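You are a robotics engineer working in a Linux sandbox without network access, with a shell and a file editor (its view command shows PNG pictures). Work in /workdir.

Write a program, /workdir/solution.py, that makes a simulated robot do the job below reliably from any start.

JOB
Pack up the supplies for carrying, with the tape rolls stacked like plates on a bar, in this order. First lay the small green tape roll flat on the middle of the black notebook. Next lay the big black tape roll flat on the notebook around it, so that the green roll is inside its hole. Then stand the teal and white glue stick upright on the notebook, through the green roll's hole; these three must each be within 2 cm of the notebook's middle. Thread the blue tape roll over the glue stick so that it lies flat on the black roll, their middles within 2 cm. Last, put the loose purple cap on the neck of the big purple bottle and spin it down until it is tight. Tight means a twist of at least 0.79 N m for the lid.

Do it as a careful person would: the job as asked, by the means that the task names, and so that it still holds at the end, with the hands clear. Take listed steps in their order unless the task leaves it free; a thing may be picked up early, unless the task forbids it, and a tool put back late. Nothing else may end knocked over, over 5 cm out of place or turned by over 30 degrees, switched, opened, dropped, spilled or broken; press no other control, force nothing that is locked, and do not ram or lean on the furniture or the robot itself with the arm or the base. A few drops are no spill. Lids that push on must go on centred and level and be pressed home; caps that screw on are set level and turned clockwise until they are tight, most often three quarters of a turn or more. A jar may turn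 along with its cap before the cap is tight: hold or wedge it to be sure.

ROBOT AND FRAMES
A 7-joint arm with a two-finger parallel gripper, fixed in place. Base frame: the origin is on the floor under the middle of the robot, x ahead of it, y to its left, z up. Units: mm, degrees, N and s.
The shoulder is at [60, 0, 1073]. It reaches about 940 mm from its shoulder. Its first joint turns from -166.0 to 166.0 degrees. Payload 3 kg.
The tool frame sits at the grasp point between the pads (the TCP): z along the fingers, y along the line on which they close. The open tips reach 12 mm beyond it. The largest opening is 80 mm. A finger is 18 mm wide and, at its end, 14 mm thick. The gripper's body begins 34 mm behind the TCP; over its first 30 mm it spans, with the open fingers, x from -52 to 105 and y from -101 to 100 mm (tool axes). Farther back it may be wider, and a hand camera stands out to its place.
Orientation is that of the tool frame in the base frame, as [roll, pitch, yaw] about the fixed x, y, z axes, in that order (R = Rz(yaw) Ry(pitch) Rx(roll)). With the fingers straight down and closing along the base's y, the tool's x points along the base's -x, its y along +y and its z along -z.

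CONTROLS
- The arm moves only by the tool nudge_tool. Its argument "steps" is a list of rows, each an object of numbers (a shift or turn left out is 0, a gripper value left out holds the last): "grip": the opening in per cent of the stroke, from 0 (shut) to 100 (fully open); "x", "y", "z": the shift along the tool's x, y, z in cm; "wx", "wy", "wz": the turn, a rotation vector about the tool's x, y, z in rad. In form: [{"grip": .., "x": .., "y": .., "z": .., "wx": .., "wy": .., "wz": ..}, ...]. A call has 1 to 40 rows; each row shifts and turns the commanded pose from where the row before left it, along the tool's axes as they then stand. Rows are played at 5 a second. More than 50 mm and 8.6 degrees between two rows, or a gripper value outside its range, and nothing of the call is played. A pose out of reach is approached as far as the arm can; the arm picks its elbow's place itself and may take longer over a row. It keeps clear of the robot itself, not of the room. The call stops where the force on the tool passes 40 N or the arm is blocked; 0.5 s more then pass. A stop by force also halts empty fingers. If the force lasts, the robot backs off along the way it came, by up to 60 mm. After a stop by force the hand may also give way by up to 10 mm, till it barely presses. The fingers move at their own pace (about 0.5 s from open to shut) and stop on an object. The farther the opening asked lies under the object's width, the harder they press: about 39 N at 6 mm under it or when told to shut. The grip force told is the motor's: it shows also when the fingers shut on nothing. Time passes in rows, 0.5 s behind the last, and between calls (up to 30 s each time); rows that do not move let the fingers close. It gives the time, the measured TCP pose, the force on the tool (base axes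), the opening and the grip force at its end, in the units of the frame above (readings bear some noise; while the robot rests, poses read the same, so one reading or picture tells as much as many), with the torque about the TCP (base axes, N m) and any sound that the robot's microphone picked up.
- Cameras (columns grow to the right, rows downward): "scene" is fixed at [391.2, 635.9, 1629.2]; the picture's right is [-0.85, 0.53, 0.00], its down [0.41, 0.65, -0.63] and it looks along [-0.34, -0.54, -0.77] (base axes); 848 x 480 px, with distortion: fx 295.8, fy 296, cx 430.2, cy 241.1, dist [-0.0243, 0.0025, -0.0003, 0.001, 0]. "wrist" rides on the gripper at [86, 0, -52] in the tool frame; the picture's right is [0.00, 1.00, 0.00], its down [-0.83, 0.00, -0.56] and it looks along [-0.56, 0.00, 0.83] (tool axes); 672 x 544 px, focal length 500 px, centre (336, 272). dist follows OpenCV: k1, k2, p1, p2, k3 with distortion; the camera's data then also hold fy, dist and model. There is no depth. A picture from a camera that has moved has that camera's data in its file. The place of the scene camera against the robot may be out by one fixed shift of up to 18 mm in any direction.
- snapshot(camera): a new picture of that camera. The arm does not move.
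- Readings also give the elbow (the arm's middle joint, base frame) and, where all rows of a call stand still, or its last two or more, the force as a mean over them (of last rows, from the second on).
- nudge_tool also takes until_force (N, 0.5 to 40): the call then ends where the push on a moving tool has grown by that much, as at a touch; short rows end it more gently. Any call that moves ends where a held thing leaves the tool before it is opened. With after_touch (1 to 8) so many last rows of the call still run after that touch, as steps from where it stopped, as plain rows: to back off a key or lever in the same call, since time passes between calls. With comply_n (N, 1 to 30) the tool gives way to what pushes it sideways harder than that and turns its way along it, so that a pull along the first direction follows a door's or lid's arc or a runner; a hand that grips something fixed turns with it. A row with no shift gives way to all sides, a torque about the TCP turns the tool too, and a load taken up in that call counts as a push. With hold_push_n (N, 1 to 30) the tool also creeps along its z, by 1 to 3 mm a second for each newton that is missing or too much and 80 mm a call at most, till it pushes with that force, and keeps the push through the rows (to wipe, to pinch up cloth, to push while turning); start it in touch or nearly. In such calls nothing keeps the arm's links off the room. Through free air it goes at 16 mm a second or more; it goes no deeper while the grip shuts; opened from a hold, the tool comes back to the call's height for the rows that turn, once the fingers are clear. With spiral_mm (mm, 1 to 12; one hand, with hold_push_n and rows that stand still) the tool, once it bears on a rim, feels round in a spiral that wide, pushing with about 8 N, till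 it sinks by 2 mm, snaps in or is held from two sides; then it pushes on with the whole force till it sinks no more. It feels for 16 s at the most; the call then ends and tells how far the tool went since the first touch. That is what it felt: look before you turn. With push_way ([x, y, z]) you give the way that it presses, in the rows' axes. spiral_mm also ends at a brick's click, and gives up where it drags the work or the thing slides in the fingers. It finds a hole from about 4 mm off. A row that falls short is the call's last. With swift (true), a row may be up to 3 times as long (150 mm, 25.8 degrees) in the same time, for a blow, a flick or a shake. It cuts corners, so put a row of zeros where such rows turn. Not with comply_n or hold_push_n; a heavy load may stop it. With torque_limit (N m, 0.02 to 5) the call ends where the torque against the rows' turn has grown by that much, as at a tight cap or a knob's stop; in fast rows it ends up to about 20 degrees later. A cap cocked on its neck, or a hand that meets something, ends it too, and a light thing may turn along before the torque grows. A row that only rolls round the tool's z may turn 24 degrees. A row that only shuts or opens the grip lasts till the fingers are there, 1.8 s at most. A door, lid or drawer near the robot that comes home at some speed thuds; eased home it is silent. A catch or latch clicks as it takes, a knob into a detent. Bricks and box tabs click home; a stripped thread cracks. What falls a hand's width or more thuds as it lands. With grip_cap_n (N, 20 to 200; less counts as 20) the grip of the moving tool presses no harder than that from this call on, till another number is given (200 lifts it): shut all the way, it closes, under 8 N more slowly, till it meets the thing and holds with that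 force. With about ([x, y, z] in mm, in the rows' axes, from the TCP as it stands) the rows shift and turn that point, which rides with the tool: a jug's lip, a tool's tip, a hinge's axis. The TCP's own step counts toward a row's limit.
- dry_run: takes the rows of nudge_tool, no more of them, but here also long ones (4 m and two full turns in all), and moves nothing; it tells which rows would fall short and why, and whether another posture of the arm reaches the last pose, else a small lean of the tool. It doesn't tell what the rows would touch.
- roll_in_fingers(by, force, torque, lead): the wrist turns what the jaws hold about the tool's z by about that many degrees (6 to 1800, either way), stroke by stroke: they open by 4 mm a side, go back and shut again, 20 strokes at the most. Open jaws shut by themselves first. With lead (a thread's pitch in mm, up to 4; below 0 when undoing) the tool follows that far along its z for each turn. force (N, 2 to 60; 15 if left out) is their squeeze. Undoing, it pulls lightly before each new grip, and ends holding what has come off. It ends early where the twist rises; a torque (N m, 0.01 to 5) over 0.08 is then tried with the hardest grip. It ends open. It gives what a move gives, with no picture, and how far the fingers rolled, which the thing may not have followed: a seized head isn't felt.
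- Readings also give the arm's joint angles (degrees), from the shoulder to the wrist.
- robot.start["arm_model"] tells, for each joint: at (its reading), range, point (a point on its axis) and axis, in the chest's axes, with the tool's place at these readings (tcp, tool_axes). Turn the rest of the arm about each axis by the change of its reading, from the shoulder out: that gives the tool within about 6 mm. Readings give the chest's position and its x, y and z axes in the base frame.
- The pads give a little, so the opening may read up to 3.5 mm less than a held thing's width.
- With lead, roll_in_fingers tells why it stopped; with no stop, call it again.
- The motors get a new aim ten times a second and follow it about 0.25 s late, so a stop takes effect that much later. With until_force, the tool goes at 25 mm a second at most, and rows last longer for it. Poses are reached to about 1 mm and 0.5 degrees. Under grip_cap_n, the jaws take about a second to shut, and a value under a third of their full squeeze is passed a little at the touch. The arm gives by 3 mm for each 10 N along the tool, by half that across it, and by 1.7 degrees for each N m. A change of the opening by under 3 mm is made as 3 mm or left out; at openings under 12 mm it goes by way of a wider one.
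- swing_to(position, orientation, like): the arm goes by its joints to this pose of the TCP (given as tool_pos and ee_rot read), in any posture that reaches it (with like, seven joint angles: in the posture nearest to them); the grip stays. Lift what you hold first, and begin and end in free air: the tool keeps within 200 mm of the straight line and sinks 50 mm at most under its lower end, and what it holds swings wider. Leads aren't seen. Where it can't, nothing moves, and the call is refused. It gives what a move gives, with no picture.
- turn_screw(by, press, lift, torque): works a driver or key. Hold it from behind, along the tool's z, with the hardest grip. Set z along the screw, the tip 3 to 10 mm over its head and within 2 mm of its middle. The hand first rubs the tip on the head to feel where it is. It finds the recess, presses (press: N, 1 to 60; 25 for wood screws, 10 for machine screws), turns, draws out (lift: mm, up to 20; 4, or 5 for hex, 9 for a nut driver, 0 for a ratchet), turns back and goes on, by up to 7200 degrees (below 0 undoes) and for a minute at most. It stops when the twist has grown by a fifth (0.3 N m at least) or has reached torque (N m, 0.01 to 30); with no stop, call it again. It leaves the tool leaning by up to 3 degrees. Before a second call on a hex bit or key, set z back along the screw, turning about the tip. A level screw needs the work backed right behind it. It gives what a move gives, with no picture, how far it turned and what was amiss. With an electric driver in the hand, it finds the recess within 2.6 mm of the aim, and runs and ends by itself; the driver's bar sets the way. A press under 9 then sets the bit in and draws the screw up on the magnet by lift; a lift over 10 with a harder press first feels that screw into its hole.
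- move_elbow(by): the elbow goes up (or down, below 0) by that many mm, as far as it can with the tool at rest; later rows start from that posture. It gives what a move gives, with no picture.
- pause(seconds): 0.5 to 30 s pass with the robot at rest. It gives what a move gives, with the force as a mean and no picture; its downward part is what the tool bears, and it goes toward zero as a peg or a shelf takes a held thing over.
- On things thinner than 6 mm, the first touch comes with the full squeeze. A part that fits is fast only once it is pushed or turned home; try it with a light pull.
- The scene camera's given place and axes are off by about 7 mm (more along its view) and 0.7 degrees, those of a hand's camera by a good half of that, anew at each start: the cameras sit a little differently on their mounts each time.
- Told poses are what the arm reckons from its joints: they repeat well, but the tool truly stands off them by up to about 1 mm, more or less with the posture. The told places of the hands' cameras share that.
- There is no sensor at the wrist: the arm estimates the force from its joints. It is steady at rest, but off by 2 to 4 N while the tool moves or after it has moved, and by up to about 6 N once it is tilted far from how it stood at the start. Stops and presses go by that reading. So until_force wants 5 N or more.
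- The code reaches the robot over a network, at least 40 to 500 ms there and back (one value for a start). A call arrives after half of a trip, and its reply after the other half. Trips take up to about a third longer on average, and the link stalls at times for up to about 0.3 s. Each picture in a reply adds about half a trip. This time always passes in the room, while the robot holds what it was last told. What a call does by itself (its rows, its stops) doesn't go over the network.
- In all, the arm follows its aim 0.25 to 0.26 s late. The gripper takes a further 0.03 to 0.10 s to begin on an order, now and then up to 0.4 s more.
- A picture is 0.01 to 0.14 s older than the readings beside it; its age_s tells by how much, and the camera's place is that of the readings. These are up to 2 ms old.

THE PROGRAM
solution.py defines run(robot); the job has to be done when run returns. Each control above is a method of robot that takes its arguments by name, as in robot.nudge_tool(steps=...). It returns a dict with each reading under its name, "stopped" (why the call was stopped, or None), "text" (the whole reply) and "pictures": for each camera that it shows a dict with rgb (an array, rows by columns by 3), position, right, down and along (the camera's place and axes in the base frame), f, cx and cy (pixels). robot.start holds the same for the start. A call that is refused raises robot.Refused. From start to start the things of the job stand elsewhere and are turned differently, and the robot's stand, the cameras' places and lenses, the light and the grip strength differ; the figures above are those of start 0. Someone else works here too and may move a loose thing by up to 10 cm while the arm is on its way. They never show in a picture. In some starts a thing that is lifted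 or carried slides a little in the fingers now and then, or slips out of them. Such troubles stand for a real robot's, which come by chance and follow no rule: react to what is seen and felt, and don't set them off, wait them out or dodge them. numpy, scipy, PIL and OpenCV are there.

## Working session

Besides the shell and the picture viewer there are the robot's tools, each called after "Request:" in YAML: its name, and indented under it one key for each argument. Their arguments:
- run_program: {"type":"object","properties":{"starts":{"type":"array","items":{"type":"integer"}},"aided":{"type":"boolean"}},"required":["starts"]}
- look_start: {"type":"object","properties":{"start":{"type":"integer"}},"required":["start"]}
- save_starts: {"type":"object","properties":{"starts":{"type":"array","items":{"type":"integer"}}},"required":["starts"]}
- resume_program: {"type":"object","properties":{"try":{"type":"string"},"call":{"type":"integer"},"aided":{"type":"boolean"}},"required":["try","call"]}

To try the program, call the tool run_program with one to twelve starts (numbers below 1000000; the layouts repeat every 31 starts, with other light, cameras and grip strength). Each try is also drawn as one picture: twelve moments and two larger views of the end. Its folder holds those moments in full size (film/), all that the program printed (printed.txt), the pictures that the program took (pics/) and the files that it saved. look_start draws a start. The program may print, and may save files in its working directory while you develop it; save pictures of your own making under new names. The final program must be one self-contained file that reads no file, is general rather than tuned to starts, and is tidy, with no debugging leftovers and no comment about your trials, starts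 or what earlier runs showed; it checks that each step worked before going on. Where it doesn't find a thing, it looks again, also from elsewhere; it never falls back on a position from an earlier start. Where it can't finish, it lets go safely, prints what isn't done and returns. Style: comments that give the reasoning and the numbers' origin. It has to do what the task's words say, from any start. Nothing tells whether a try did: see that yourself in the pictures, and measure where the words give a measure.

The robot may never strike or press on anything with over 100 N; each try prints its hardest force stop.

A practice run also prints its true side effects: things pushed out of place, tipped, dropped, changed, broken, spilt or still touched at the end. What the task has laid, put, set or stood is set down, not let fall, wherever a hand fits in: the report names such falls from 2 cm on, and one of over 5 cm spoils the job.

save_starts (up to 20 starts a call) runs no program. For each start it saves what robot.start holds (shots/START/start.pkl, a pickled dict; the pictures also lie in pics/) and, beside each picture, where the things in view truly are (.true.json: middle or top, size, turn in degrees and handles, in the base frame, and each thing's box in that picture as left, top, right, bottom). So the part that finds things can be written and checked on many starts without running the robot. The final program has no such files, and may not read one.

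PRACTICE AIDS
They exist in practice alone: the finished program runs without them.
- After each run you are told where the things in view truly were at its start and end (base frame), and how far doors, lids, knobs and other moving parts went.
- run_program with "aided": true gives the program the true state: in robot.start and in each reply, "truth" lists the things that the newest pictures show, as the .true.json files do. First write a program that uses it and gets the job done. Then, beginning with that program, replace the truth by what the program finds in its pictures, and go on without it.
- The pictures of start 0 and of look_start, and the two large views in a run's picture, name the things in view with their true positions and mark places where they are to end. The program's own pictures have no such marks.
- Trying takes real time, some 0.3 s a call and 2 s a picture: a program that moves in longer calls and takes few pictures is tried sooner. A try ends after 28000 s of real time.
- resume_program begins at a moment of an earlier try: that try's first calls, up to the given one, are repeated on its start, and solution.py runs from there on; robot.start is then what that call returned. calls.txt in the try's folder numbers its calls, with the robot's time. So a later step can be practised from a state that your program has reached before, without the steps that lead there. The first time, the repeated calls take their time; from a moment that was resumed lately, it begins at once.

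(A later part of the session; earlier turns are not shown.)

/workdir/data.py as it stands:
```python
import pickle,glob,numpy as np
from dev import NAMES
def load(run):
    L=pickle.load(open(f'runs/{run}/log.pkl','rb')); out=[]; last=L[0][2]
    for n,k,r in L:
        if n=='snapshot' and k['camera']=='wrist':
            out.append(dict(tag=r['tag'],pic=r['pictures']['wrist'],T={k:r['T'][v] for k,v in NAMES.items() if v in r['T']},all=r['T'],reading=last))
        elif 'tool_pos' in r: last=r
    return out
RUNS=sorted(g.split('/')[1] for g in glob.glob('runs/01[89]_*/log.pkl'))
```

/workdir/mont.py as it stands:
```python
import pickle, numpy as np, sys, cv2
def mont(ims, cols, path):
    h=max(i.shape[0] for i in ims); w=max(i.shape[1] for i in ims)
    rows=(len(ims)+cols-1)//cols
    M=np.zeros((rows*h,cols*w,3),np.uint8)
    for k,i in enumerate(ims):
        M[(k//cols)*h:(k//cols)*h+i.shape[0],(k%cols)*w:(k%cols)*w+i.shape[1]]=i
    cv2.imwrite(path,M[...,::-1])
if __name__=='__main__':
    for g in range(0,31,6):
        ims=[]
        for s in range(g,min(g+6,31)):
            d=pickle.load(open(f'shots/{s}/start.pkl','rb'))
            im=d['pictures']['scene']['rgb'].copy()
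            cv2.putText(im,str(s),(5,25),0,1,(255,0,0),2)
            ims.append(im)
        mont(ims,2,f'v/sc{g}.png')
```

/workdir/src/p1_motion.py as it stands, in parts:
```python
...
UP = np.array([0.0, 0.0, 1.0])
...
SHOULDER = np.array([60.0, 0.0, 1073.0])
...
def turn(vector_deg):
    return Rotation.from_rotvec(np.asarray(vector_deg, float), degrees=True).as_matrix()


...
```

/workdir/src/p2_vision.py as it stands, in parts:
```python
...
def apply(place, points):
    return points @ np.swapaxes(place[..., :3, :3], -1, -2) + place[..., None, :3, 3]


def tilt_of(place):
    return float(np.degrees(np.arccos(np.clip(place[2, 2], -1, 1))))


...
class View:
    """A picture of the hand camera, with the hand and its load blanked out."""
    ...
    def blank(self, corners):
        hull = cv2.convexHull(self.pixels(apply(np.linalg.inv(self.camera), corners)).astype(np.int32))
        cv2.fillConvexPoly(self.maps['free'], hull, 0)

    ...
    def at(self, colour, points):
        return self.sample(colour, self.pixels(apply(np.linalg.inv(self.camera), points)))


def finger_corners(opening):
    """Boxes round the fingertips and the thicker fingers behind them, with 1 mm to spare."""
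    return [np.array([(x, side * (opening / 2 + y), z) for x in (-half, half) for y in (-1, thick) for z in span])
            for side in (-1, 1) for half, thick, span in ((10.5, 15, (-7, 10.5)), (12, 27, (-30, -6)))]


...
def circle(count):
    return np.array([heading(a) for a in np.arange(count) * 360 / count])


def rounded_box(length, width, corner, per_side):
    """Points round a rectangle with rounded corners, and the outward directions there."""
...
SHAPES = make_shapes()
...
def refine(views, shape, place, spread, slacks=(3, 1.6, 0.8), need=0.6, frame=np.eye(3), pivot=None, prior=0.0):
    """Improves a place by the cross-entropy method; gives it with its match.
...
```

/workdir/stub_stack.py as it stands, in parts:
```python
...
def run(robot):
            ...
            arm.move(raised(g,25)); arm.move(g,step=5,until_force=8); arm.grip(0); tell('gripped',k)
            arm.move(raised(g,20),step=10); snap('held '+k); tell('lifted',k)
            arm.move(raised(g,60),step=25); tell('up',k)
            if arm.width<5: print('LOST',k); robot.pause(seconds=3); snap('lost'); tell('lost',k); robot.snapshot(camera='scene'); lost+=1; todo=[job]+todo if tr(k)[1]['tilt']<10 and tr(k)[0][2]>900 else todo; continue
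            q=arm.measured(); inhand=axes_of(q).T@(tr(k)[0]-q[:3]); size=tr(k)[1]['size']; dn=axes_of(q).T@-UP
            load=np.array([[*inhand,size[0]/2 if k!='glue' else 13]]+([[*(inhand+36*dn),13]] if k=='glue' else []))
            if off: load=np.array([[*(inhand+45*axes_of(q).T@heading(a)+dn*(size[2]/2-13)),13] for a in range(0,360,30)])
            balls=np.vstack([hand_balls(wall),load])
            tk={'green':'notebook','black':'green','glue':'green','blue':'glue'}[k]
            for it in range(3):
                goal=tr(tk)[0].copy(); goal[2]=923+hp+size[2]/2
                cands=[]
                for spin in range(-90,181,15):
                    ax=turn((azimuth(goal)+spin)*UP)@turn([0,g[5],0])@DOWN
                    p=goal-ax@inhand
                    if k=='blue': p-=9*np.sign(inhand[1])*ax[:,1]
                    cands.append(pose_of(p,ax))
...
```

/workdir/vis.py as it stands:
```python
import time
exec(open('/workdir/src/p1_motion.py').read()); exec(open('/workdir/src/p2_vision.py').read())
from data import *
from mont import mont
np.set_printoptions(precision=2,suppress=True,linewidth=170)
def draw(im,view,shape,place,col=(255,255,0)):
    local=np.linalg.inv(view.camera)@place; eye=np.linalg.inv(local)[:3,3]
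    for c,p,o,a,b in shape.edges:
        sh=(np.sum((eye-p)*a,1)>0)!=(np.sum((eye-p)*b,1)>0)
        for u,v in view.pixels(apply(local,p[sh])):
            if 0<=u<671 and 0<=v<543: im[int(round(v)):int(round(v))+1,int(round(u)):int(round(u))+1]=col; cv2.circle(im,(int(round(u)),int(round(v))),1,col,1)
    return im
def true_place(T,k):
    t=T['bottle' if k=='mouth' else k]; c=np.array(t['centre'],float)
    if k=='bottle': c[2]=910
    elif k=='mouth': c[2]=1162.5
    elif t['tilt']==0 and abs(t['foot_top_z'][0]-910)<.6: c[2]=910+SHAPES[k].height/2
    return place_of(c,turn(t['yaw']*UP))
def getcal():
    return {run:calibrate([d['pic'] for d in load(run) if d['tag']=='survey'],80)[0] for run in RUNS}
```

```bash
cd /workdir
cat > t5.py <<'E'
from vis import *
def counter_grid(step):
    span=np.arange(-1100,1100,step)
    return np.stack(np.meshgrid(SHOULDER[0]+span,SHOULDER[1]+span,0.0),-1)[:,:,0]
def counter_height(views):
    def agreement(level):
        grid=counter_grid(5.0)+level*UP
        seen=[(v.at('dark',grid), cv2.erode(v.at('wood',grid)*v.at('free',grid),np.ones((5,5)))) for v in views]
        grain=[(shade-cv2.GaussianBlur(shade,(0,0),1.5),wood) for shade,wood in seen]
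        grain=[np.clip(g,-.05,.05)*w for g,w in grain]
        return sum(np.sum(a*b) for a,b in zip(grain,grain[1:]))
    levels=np.arange(700,1060,8.0); A=[agreement(l) for l in levels]
    rough=levels[np.argmax(A)]
    s=np.sort(A)
    return max(rough+np.arange(-6,7,1.5),key=agreement), s[-1]/s[-6]
cal=pickle.load(open('v/cal.pkl','rb'))
if __name__=='__main__':
  for run in RUNS:
    D=load(run); S=[d for d in D if d['tag'] in('survey',)]
    V=[View(d['pic'],cal[run],finger_corners(80)) for d in S]; t=time.time()
    print(run,counter_height(V),'%.1fs'%(time.time()-t))
E
python3 t5.py
```

```text
018_start0 (np.float64(913.0), np.float32(1.4189198)) 5.6s
018_start19 (np.float64(909.5), np.float32(1.4031241)) 4.8s
018_start6 (np.float64(912.5), np.float32(1.522114)) 5.1s
019_start1 (np.float64(913.0), np.float32(1.4423958)) 5.3s
019_start17 (np.float64(916.0), np.float32(1.4450471)) 5.3s
019_start19 (np.float64(911.0), np.float32(1.428321)) 5.2s
019_start2 (np.float64(908.0), np.float32(1.4862787)) 5.2s
019_start24 (np.float64(908.0), np.float32(1.3270135)) 5.1s
019_start3 (np.float64(914.5), np.float32(1.3663856)) 5.3s
019_start4 (np.float64(900.0), np.float32(1.4877163)) 5.2s
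019_start5 (np.float64(905.0), np.float32(1.5707595)) 5.3s
019_start7 (np.float64(908.0), np.float32(1.4021928)) 4.8s
019_start8 (np.float64(904.5), np.float32(1.392202)) 5.5s
```

```bash
cd /workdir; cat t2.py; cat > t6.py <<'E'
from vis import *
from t5 import counter_grid
cal=pickle.load(open('v/cal.pkl','rb'))
def hull_of(shape,place,extra=4):
    return apply(place,np.vstack([circle(16)*(shape.radius+extra)+z*(shape.height/2+extra)*UP for z in(-1,1)]))
def clutter(views,level):
    step=10.0
    grid=counter_grid(step)+level*UP
    def bare(v,points): return v.at('wood',points)>.5, v.at('free',points)>.99
    flat=[bare(v,grid) for v in views]
    counter=ndimage.binary_erosion(np.any([w&f for w,f in flat],0))
    standing=np.ones(grid.shape[:2],bool); top=np.zeros(grid.shape[:2]); floats=np.zeros_like(standing)
    for height in np.arange(10,170,10):
        points=grid+height*UP; count=0
        for v in views:
            wood,free=bare(v,points); standing&=~(wood&free); count=count+free
            eye=v.camera[:3,3]; behind=eye+(points-eye)*(eye[2]-level)/(eye[2]-level-height)
            cell=((behind-grid[0,0])[...,:2]/step).astype(np.float32)
            floats|=free&standing&(cv2.remap(counter.astype(np.uint8),cell,None,cv2.INTER_NEAREST)>0)
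        standing&=count>=2
        top[standing]=height
    return grid,top,floats
ims=[]
for run in RUNS[2:]:
    D=load(run); S=[d for d in D if d['tag'] in('survey','far')]; T={**D[-1]['T'],**S[-1]['T']}; A={**D[-1]['all'],**S[-1]['all']}
    V=[View(d['pic'],cal[run],finger_corners(80)) for d in S]; t=time.time()
    for v in V:
        for k in ('green','black','blue','glue','cap'):
            if k in S[-1]['T']: v.blank(hull_of(SHAPES[k],true_place(T,k),8))
        v.blank(apply(true_place(T,'notebook'),rounded_box(170,225,0,2)[0]))
        v.blank(apply(true_place(T,'bottle'),np.vstack([rounded_box(180,110,28,2)[0]+z*UP for z in (0,200)]+[circle(8)*40+270*UP])))
    grid,top,fl=clutter(V,910)
    im=np.zeros(top.shape+(3,),np.uint8); im[...,2]=top*1.5; im[...,0]=im[...,1]=top*1.5*fl
    im=cv2.resize(im,None,fx=3,fy=3,interpolation=cv2.INTER_NEAREST)
    for k,t_ in A.items():
        c=t_['centre']
        if 'size' in t_: cv2.circle(im,(int((c[0]-60+1105)*.3),int((c[1]+1105)*.3)),int(min(t_['size'][:2])*.15)+1,(255,0,0) if k not in NAMES.values() else (0,255,0),1); cv2.putText(im,k[:3],(int((c[0]-60+1105)*.3),int((c[1]+1105)*.3)),0,.3,(255,128,0))
    im=im[90:,290:]; cv2.putText(im,run,(5,12),0,.4,(255,255,0)); ims.append(im)
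mont(ims[:10],5,'v/cl.png')
E
sed -i 's/^cal=pickle/\ncal=pickle/' t5.py; time python3 t6.py
```

```text
from vis import *
import sys
cal={}
for run in RUNS:
    S=[d for d in load(run) if d['tag']=='survey']; cal[run]=calibrate([d['pic'] for d in S],80)[0]
print('mean cal',np.mean(list(cal.values()),0))
res={}
for run in RUNS:
    D=load(run); prevT=None
    for i,d in enumerate(D):
        t=d['tag'].split()
        if t[0]!='look': continue
        k={'bottle':'mouth'}.get(t[1],t[1])
        if k!='mouth' and i+1<len(D) and D[i+1]['tag']==d['tag'] and np.linalg.norm(np.subtract(D[i+1]['T'][k]['centre'],d['T'][k]['centre']))>1: continue
        v=View(d['pic'],cal[run],finger_corners(d['reading']['width']))
        P=true_place(d['T'],k)
        Q,m=refine([v],SHAPES[k],P,[4,4,4,0,0,0])
        e=v.tool[:3,:3].T@(Q-P)[:3,3]; dist=np.linalg.norm(P[:3,3]-v.camera[:3,3])
        ray=unit(v.tool[:3,:3].T@(P[:3,3]+SHAPES[k].height/2*UP-v.camera[:3,3]))
        res.setdefault(k,[]).append((*e,m,dist,*ray,RUNS.index(run)))
pickle.dump(res,open('v/res.pkl','wb'))
for k,r in res.items():
    r=np.array(r); print(k,len(r),'median',np.median(r[:,:3],0),'mad',1.48*np.median(abs(r[:,:3]-np.median(r[:,:3],0)),0),'match',np.percentile(r[:,3],[0,20,50]))
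# regression: error = const + ray*dist*scale_k
rows=[];y=[];ks=list(res)
for k in ('green','black','blue'):
    for r in res[k]:
        if np.linalg.norm(r[:3])>12: continue
        for a in range(3):
            row=np.zeros(6); row[a]=1; row[3+ks.index(k) if k!='blue' else 5]=r[5+a]*r[4]; rows.append(row); y.append(r[a])
x=np.linalg.lstsq(np.array(rows),np.array(y),rcond=None)[0]; print(x[:3],x[3:]*100,np.std(np.array(rows)@x-y))
real	0m7.877s
user	0m7.859s
sys	0m0.207s
```

View /workdir/v/cl.png

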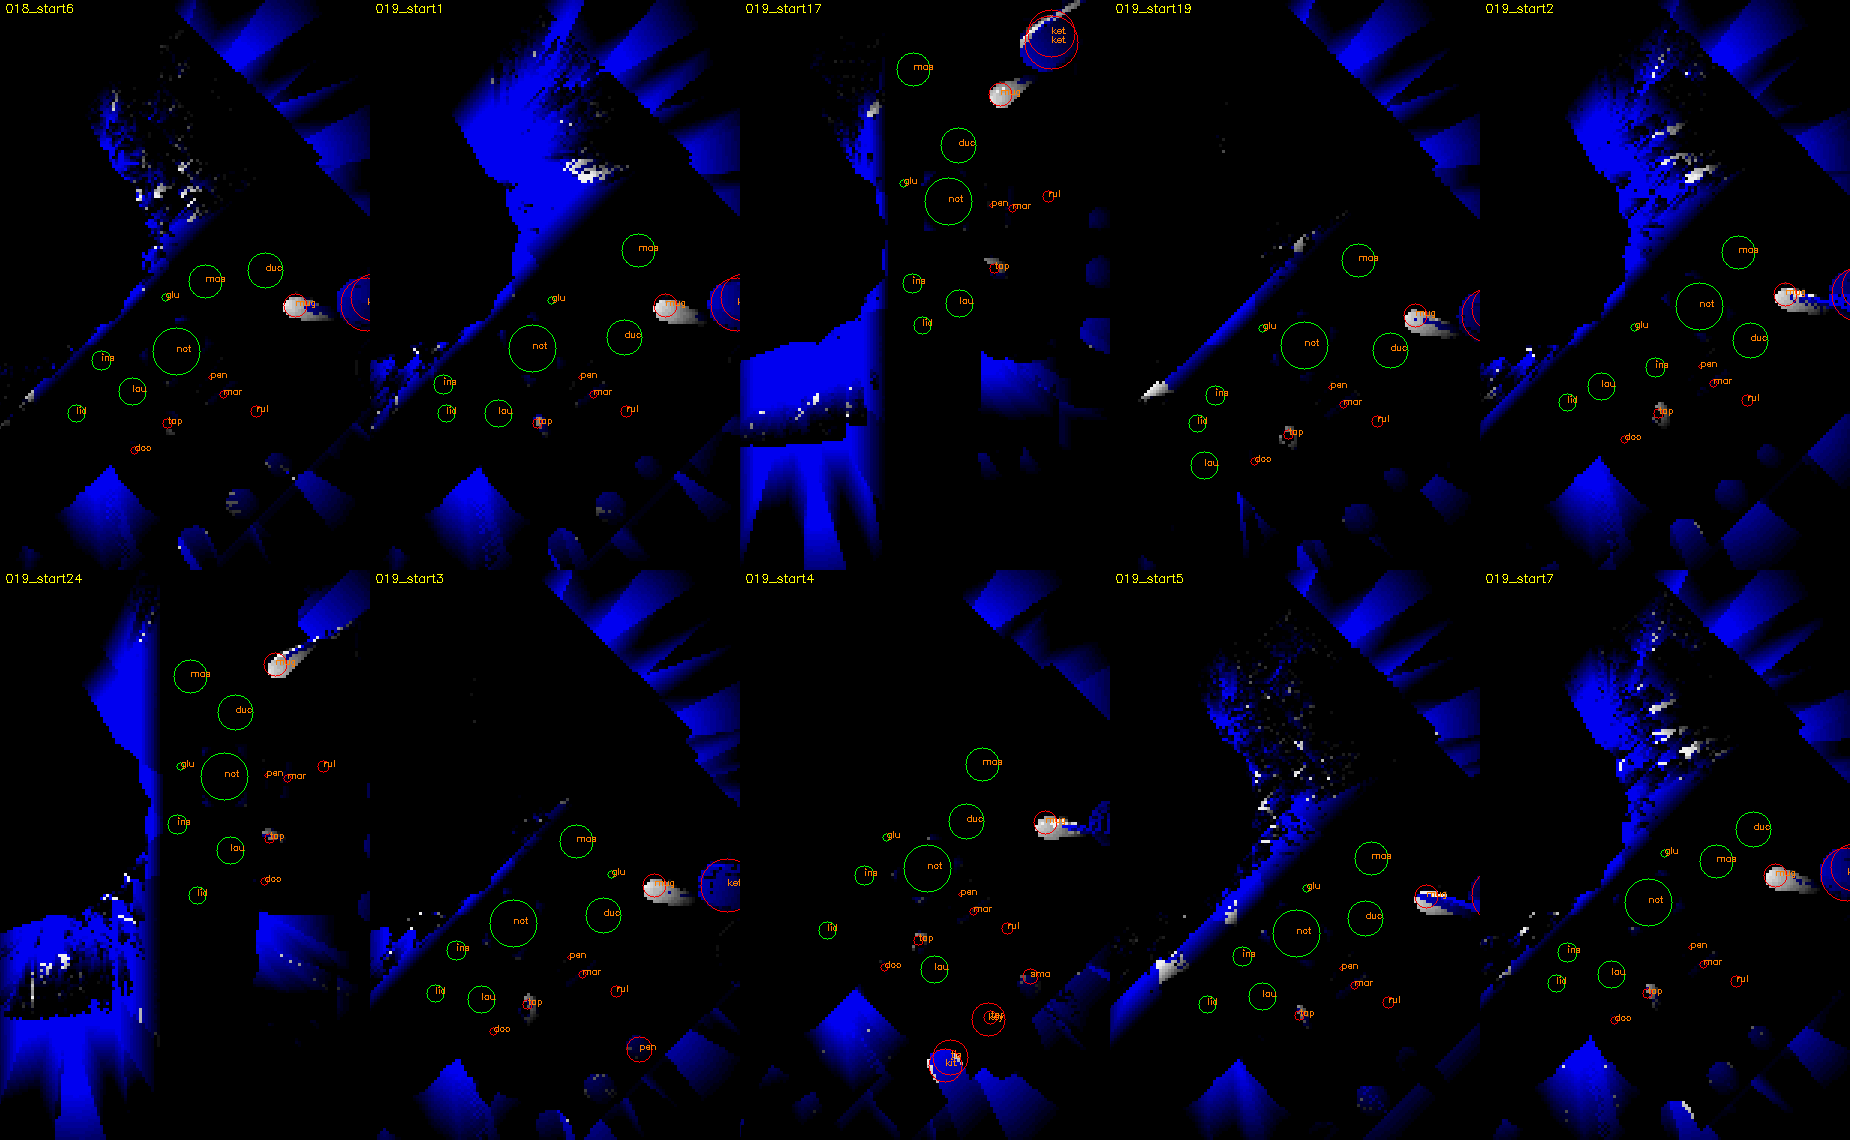

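```bash
cd /workdir; cat > t7.py <<'E'
from vis import *
from t5 import counter_grid
cal=pickle.load(open('v/cal.pkl','rb')); ims=[]
for run in RUNS[2:]:
    D=load(run); S=[d for d in D if d['tag'] in('survey','far')]
    V=[View(d['pic'],cal[run],finger_corners(80)) for d in S]
    grid=counter_grid(10.)+910*UP
    for v in V: v.maps['warm']=v.channels[0]-v.channels[1]
    W=np.array([np.where(v.at('free',grid)>.99,v.at('warm',grid),0) for v in V]).max(0)
    im=cv2.applyColorMap(np.clip(W*180,0,255).astype(np.uint8),cv2.COLORMAP_TURBO)[...,::-1]
    im=cv2.resize(im,None,fx=2,fy=2,interpolation=cv2.INTER_NEAREST)[40:,160:].copy(); cv2.putText(im,run,(5,12),0,.4,(255,255,0)); ims.append(im)
ims.append(cv2.applyColorMap(np.tile(np.arange(256,dtype=np.uint8),(30,1)),cv2.COLORMAP_TURBO)[...,::-1])
mont(ims,6,'v/cl.png')
E
python3 t7.py; python3 t2.py
```

```text
mean cal [-0.05 -0.76  1.3 ]
green 29 median [ 0.08 -0.11 -0.19] mad [0.93 0.79 0.36] match [0.61 0.9  0.92]
black 30 median [ 0.05 -0.16  0.27] mad [0.82 0.43 0.35] match [0.62 0.76 0.84]
glue 26 median [0.37 0.04 0.38] mad [1.38 0.62 0.62] match [0.68 0.73 0.75]
blue 29 median [-0.1  -0.01  0.13] mad [0.33 0.63 0.36] match [0.55 0.93 0.96]
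mouth 13 median [ 0.29  0.29 -0.97] mad [0.72 0.9  0.38] match [0.84 0.89 0.92]
cap 26 median [0.24 0.29 0.01] mad [0.44 0.45 0.62] match [0.61 0.78 0.85]
[ 0.01 -0.02 -0.01] [-0.08  0.23  0.11] 0.6583663213044331
```

View /workdir/v/cl.png

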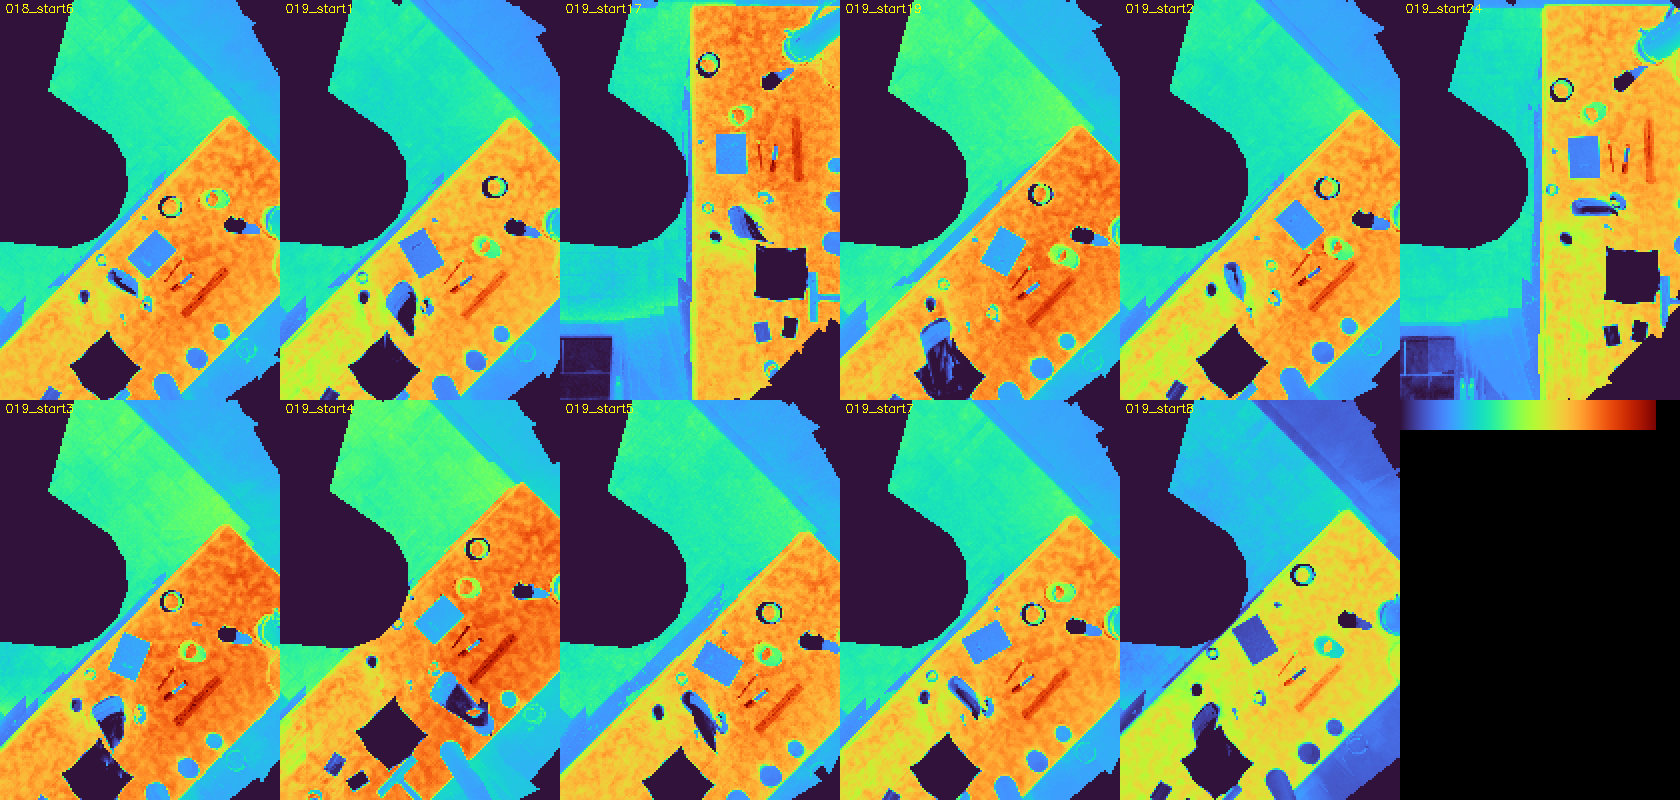

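```bash
cd /workdir; cat > t8.py <<'E'
from vis import *
cal=pickle.load(open('v/cal.pkl','rb'))
def hull_of(shape,place,extra=4):
    return apply(place,np.vstack([circle(16)*(shape.radius+extra)+z*(shape.height/2+extra)*UP for z in(-1,1)]))
ims=[]; res={}
for run in RUNS:
    D=load(run); nominal=None
    for i,d in enumerate(D):
        t=d['tag'].split()
        if t[0] not in('held','over','near'): continue
        k=t[1]; w=d['reading']['width']
        if w<5: continue
        v=View(d['pic'],cal[run],finger_corners(w)); P=true_place(d['T'],k); P[:3,:3]=np.eye(3)
        true=np.linalg.inv(v.tool)@P
        if t[0]=='held':
            nominal=true.copy(); top=SHAPES[k].height/2
            dz={'green':4,'black':8,'glue':17,'blue':3,'cap':16}[k]
            up=true[:3,2]; nominal[:3,3]=-up*(top-dz)+[0,np.sign(true[1,3])*{'black':47.7,'blue':47}.get(k,0),0]
        ring=k in('black','blue')
        frame=turn(np.degrees(np.arctan2(-v.tool[0,1],v.tool[1,1]))*UP)
        Q,m=refine([v],SHAPES[k],v.tool@nominal,[2,1 if ring else .5,7,4 if ring else .7,4,0],(5,3,1.6,.8),need=.25,frame=frame,pivot=v.tool[:3,3],prior=0.01)
        e=frame.T@(Q-P)[:3,3]; s=frame.T@((v.tool@nominal)-P)[:3,3]
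        res.setdefault(k,[]).append((*e,tilt_of(Q)-d['T'][k]['tilt'],m))
        if np.abs(e).max()>2.5 or np.abs(s).max()>3 or abs(tilt_of(Q)-d['T'][k]['tilt'])>3 or m<.5:
            print(run,d['tag'],'slid',s,'err',e,'tilt %.1f/%d'%(tilt_of(Q),d['T'][k]['tilt']),'m %.2f'%m,'w',w)
            im=draw(d['pic']['rgb'].copy(),v,SHAPES[k],Q); cv2.putText(im,run+d['tag'],(5,20),0,.6,(255,255,0),2); ims.append(cv2.resize(im,None,fx=.6,fy=.6,interpolation=cv2.INTER_AREA))
for k,r in res.items():
    r=np.array(r); print(k,len(r),'med',np.median(r,0),'sd',r.std(0))
mont(ims[:15],5,'v/h.png')
E
python3 t8.py
```

```text
018_start0 held black slid [-0.51 -0.51  0.76] err [ 1.06 -0.27  1.96] tilt 2.2/0 m 0.48 w 20.4
018_start0 over black slid [-1.16 -0.17  0.57] err [-1.66 -0.33  0.37] tilt 1.9/0 m 0.33 w 20.4
018_start0 near black slid [-1.01 -0.09 -0.01] err [-1.57 -0.1  -1.05] tilt 2.2/0 m 0.36 w 20.4
018_start0 held cap slid [-0.25 -0.2   1.22] err [-0.23  0.76 -6.72] tilt 2.8/0 m 0.65 w 56.4
018_start19 held black slid [-1.63  1.06 -0.44] err [-1.63  1.06 -0.44] tilt 0.0/0 m 0.00 w 19.4
018_start19 over black slid [-0.9   1.   -0.53] err [-0.9   1.   -0.53] tilt 0.7/0 m 0.00 w 19.4
018_start19 near black slid [-0.49  1.75 -0.3 ] err [-0.49  1.75 -0.3 ] tilt 0.5/0 m 0.00 w 19.4
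018_start19 held glue slid [ 0.4  -0.12 -1.1 ] err [ 0.93 -0.08 -2.61] tilt 0.6/0 m 0.82 w 23.8
018_start6 held black slid [ 2.06 -1.78  0.46] err [ 1.73 -2.09  1.29] tilt 2.6/0 m 0.44 w 17.8
018_start6 over black slid [ 0.3  -1.59  0.46] err [ 0.33 -2.55  0.67] tilt 2.5/1 m 0.40 w 17.8
018_start6 near black slid [-0.13 -1.4   0.95] err [-0.33 -1.77  1.83] tilt 2.5/0 m 0.42 w 17.8
018_start6 held glue slid [ 0.98 -0.13  1.23] err [ 2.23 -0.58 -3.04] tilt 0.7/1 m 0.82 w 23.7
018_start6 over glue slid [ 0.37 -0.    1.01] err [ 0.99 -0.38 -2.78] tilt 0.1/1 m 0.79 w 23.7
018_start6 held blue slid [ 0.14 -1.43 -0.04] err [ 1.34 -0.28 -4.3 ] tilt 4.1/0 m 0.78 w 18.5
018_start6 near blue slid [-1.25 -1.14 -0.06] err [-0.47  0.15 -4.72] tilt 4.9/0 m 0.80 w 18.5
019_start1 held black slid [ 0.82  2.49 -1.03] err [0.88 3.44 2.24] tilt 2.4/0 m 0.36 w 19.8
019_start1 over black slid [ 0.76  1.31 -0.99] err [-0.11  1.74  1.95] tilt 1.5/0 m 0.22 w 19.8
019_start1 near black slid [ 1.29  1.85 -1.27] err [3.59 1.87 2.08] tilt 3.2/0 m 0.32 w 19.8
019_start1 held glue slid [-1.04  1.09 19.94] err [-0.41  1.46  0.74] tilt 1.1/1 m 0.69 w 23.4
019_start1 over glue slid [-0.87  0.13 21.68] err [-0.8   0.31  1.05] tilt 0.2/1 m 0.70 w 23.4
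019_start1 near glue slid [-1.06  0.5  22.12] err [-0.91  0.61  1.72] tilt 1.2/1 m 0.74 w 23.4
019_start19 held black slid [-0.58  0.62 20.68] err [-0.95 -0.23 -0.39] tilt 0.1/0 m 0.41 w 17.1
019_start19 held black slid [-1.17  0.91  0.33] err [-1.28  1.03  0.51] tilt 0.8/0 m 0.33 w 17.4
019_start19 over black slid [-1.15  1.69  0.38] err [-1.53  2.32  0.81] tilt 1.6/0 m 0.23 w 17.4
019_start19 near black slid [-1.19  1.39  0.09] err [-0.74  1.85  0.37] tilt 1.4/0 m 0.27 w 17.4
019_start19 held glue slid [0.49 0.25 0.74] err [ 0.58  0.2  -2.74] tilt 0.2/0 m 0.82 w 23.8
019_start19 over glue slid [0.09 0.69 0.71] err [-0.05  0.64 -2.7 ] tilt 0.3/0 m 0.72 w 23.8
019_start19 near blue slid [ 0.12 -0.63  3.06] err [ 0.13 -0.44 -6.91] tilt 6.1/0 m 0.78 w 15.4
019_start2 held black slid [-0.36  1.59 -1.67] err [ 0.63  1.9  -0.25] tilt 0.9/0 m 0.21 w 17.6
019_start2 over black slid [-0.35  0.49 -1.3 ] err [0.32 0.89 0.52] tilt 1.6/0 m 0.16 w 17.6
019_start2 near black slid [ 0.07  1.35 -1.04] err [0.35 1.41 0.71] tilt 1.0/0 m 0.16 w 17.6
019_start2 held glue slid [ 1.12 -0.39  0.13] err [ 1.94 -0.33 -3.03] tilt 0.5/0 m 0.80 w 24.5
019_start2 over glue slid [ 0.95  0.48 -0.01] err [ 1.57  0.57 -3.22] tilt 0.0/0 m 0.74 w 24.5
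019_start2 near glue slid [ 0.56  0.19 -0.09] err [ 1.07  0.22 -2.9 ] tilt 0.7/0 m 0.83 w 24.5
019_start2 held blue slid [ 0.53 -0.77 -0.16] err [ 1.3  -0.33 -2.53] tilt 2.1/0 m 0.79 w 18.4
019_start2 over blue slid [ 0.56 -0.16 -0.1 ] err [ 1.42  0.2  -2.65] tilt 2.3/0 m 0.80 w 18.7
019_start2 near blue slid [ 0.21 -0.92 -0.07] err [ 0.81 -0.43 -2.97] tilt 2.9/0 m 0.79 w 18.7
019_start2 held cap slid [-0.54  0.39 -1.73] err [ 2.42  0.33 -2.59] tilt 3.1/0 m 0.97 w 57.2
019_start24 held black slid [-0.68 -0.05  0.04] err [0.72 0.1  1.27] tilt 1.7/0 m 0.48 w 20.4
019_start24 over black slid [-0.49 -0.27  0.28] err [ 1.21 -0.44  2.25] tilt 2.8/0 m 0.41 w 20.4
019_start24 near black slid [-0.29 -0.18  0.13] err [ 1.41 -0.24  1.82] tilt 2.5/0 m 0.47 w 20.4
019_start3 held black slid [-0.11 -0.92  0.3 ] err [ 0.31 -0.57 -3.31] tilt 3.0/0 m 0.36 w 17.5
019_start3 over black slid [ 0.95 -1.04  0.23] err [ 1.12 -0.1  -5.15] tilt 5.1/0 m 0.36 w 17.5
019_start3 near black slid [-0.22 -1.38  0.01] err [ 2.07 -0.94 -0.09] tilt 1.6/0 m 0.36 w 17.5
019_start3 held blue slid [ 2.3  -0.78 -1.35] err [ 2.28 -0.2  -6.7 ] tilt 5.7/0 m 0.75 w 15.8
019_start3 over blue slid [ 2.29 -1.68 -1.46] err [ 1.88 -0.8  -5.78] tilt 4.7/0 m 0.74 w 15.8
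019_start3 near blue slid [ 1.98 -1.74 -1.14] err [ 1.76 -1.03 -7.94] tilt 7.1/0 m 0.73 w 15.8
019_start4 held black slid [-0.71 -1.66  0.15] err [-0.65 -2.23 -0.1 ] tilt 2.0/0 m 0.43 w 19.6
019_start4 over black slid [-0.68 -0.44  0.52] err [-0.3  -0.88  0.64] tilt 2.0/0 m 0.40 w 19.6
019_start4 near black slid [-0.74 -1.59 -0.09] err [-0.67 -2.22 -0.35] tilt 2.2/0 m 0.47 w 19.6
019_start4 over glue slid [ 0.18 -1.13 -0.79] err [ 1.17 -0.76 -2.7 ] tilt 0.5/1 m 0.74 w 24.1
019_start5 held green slid [ 0.23  0.91 -0.09] err [0.49 0.88 1.13] tilt 2.7/0 m 0.47 w 60.7
019_start5 held black slid [-1.86  2.16  0.12] err [-0.63  2.56  2.5 ] tilt 2.3/0 m 0.43 w 17.7
019_start5 over black slid [ 0.04  1.25 -0.64] err [1.16 1.74 1.11] tilt 2.5/0 m 0.39 w 17.7
019_start5 near black slid [-0.56  1.02  0.05] err [-0.1   0.76  1.96] tilt 2.0/0 m 0.45 w 17.7
019_start5 over blue slid [ 2.25 -0.54  0.5 ] err [ 2.38  0.38 -2.79] tilt 3.4/0 m 0.78 w 16.6
019_start7 held black slid [ 0.26  0.21 -0.07] err [0.07 0.64 0.92] tilt 1.8/0 m 0.39 w 17.4
019_start7 over black slid [-0.35  0.61  0.52] err [-0.39  1.03  1.49] tilt 1.8/0 m 0.24 w 17.4
019_start7 near black slid [-0.34  0.49  0.05] err [-1.97  1.88  1.12] tilt 2.4/0 m 0.36 w 17.4
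019_start7 held glue slid [ 0.89 -0.58 -0.41] err [ 1.84 -0.56 -3.49] tilt 0.6/0 m 0.86 w 24.2
019_start7 near blue slid [-0.68 -1.18  0.58] err [-0.68 -0.6  -2.69] tilt 2.3/0 m 0.91 w 18.4
019_start8 held black slid [-1.   0.4  0.5] err [-0.97  0.86  2.12] tilt 2.1/0 m 0.29 w 19.7
019_start8 over black slid [-1.24  1.19 -0.28] err [-2.08  1.26  0.48] tilt 1.1/0 m 0.24 w 19.7
019_start8 near black slid [-1.09  1.    0.12] err [-1.85  1.26  1.51] tilt 1.9/0 m 0.30 w 19.7
019_start8 held blue slid [ 0.34 -1.1  -1.01] err [-0.31 -0.37 -2.54] tilt 1.9/0 m 0.67 w 16.2
019_start8 over blue slid [ 0.92 -0.49 -1.09] err [ 0.11  0.42 -3.12] tilt 2.9/0 m 0.67 w 16.2
019_start8 near blue slid [ 0.2  -0.31 -0.55] err [-0.95  0.57 -2.86] tilt 3.1/0 m 0.66 w 16.2
green 39 med [-0.1  -0.01 -0.01  0.77  0.96] sd [0.66 0.64 0.48 0.65 0.15]
black 41 med [-0.1   0.64  0.65  1.82  0.36] sd [1.26 1.46 1.43 0.9  0.14]
glue 39 med [ 0.13 -0.07 -1.85  0.49  0.8 ] sd [0.99 0.7  1.15 0.68 0.05]
blue 38 med [ 0.24 -0.15 -1.89  1.66  0.79] sd [1.02 0.73 2.23 1.67 0.1 ]
cap 13 med [-0.23  0.33 -0.    0.28  0.97] sd [1.05 0.66 1.98 0.99 0.09]
```

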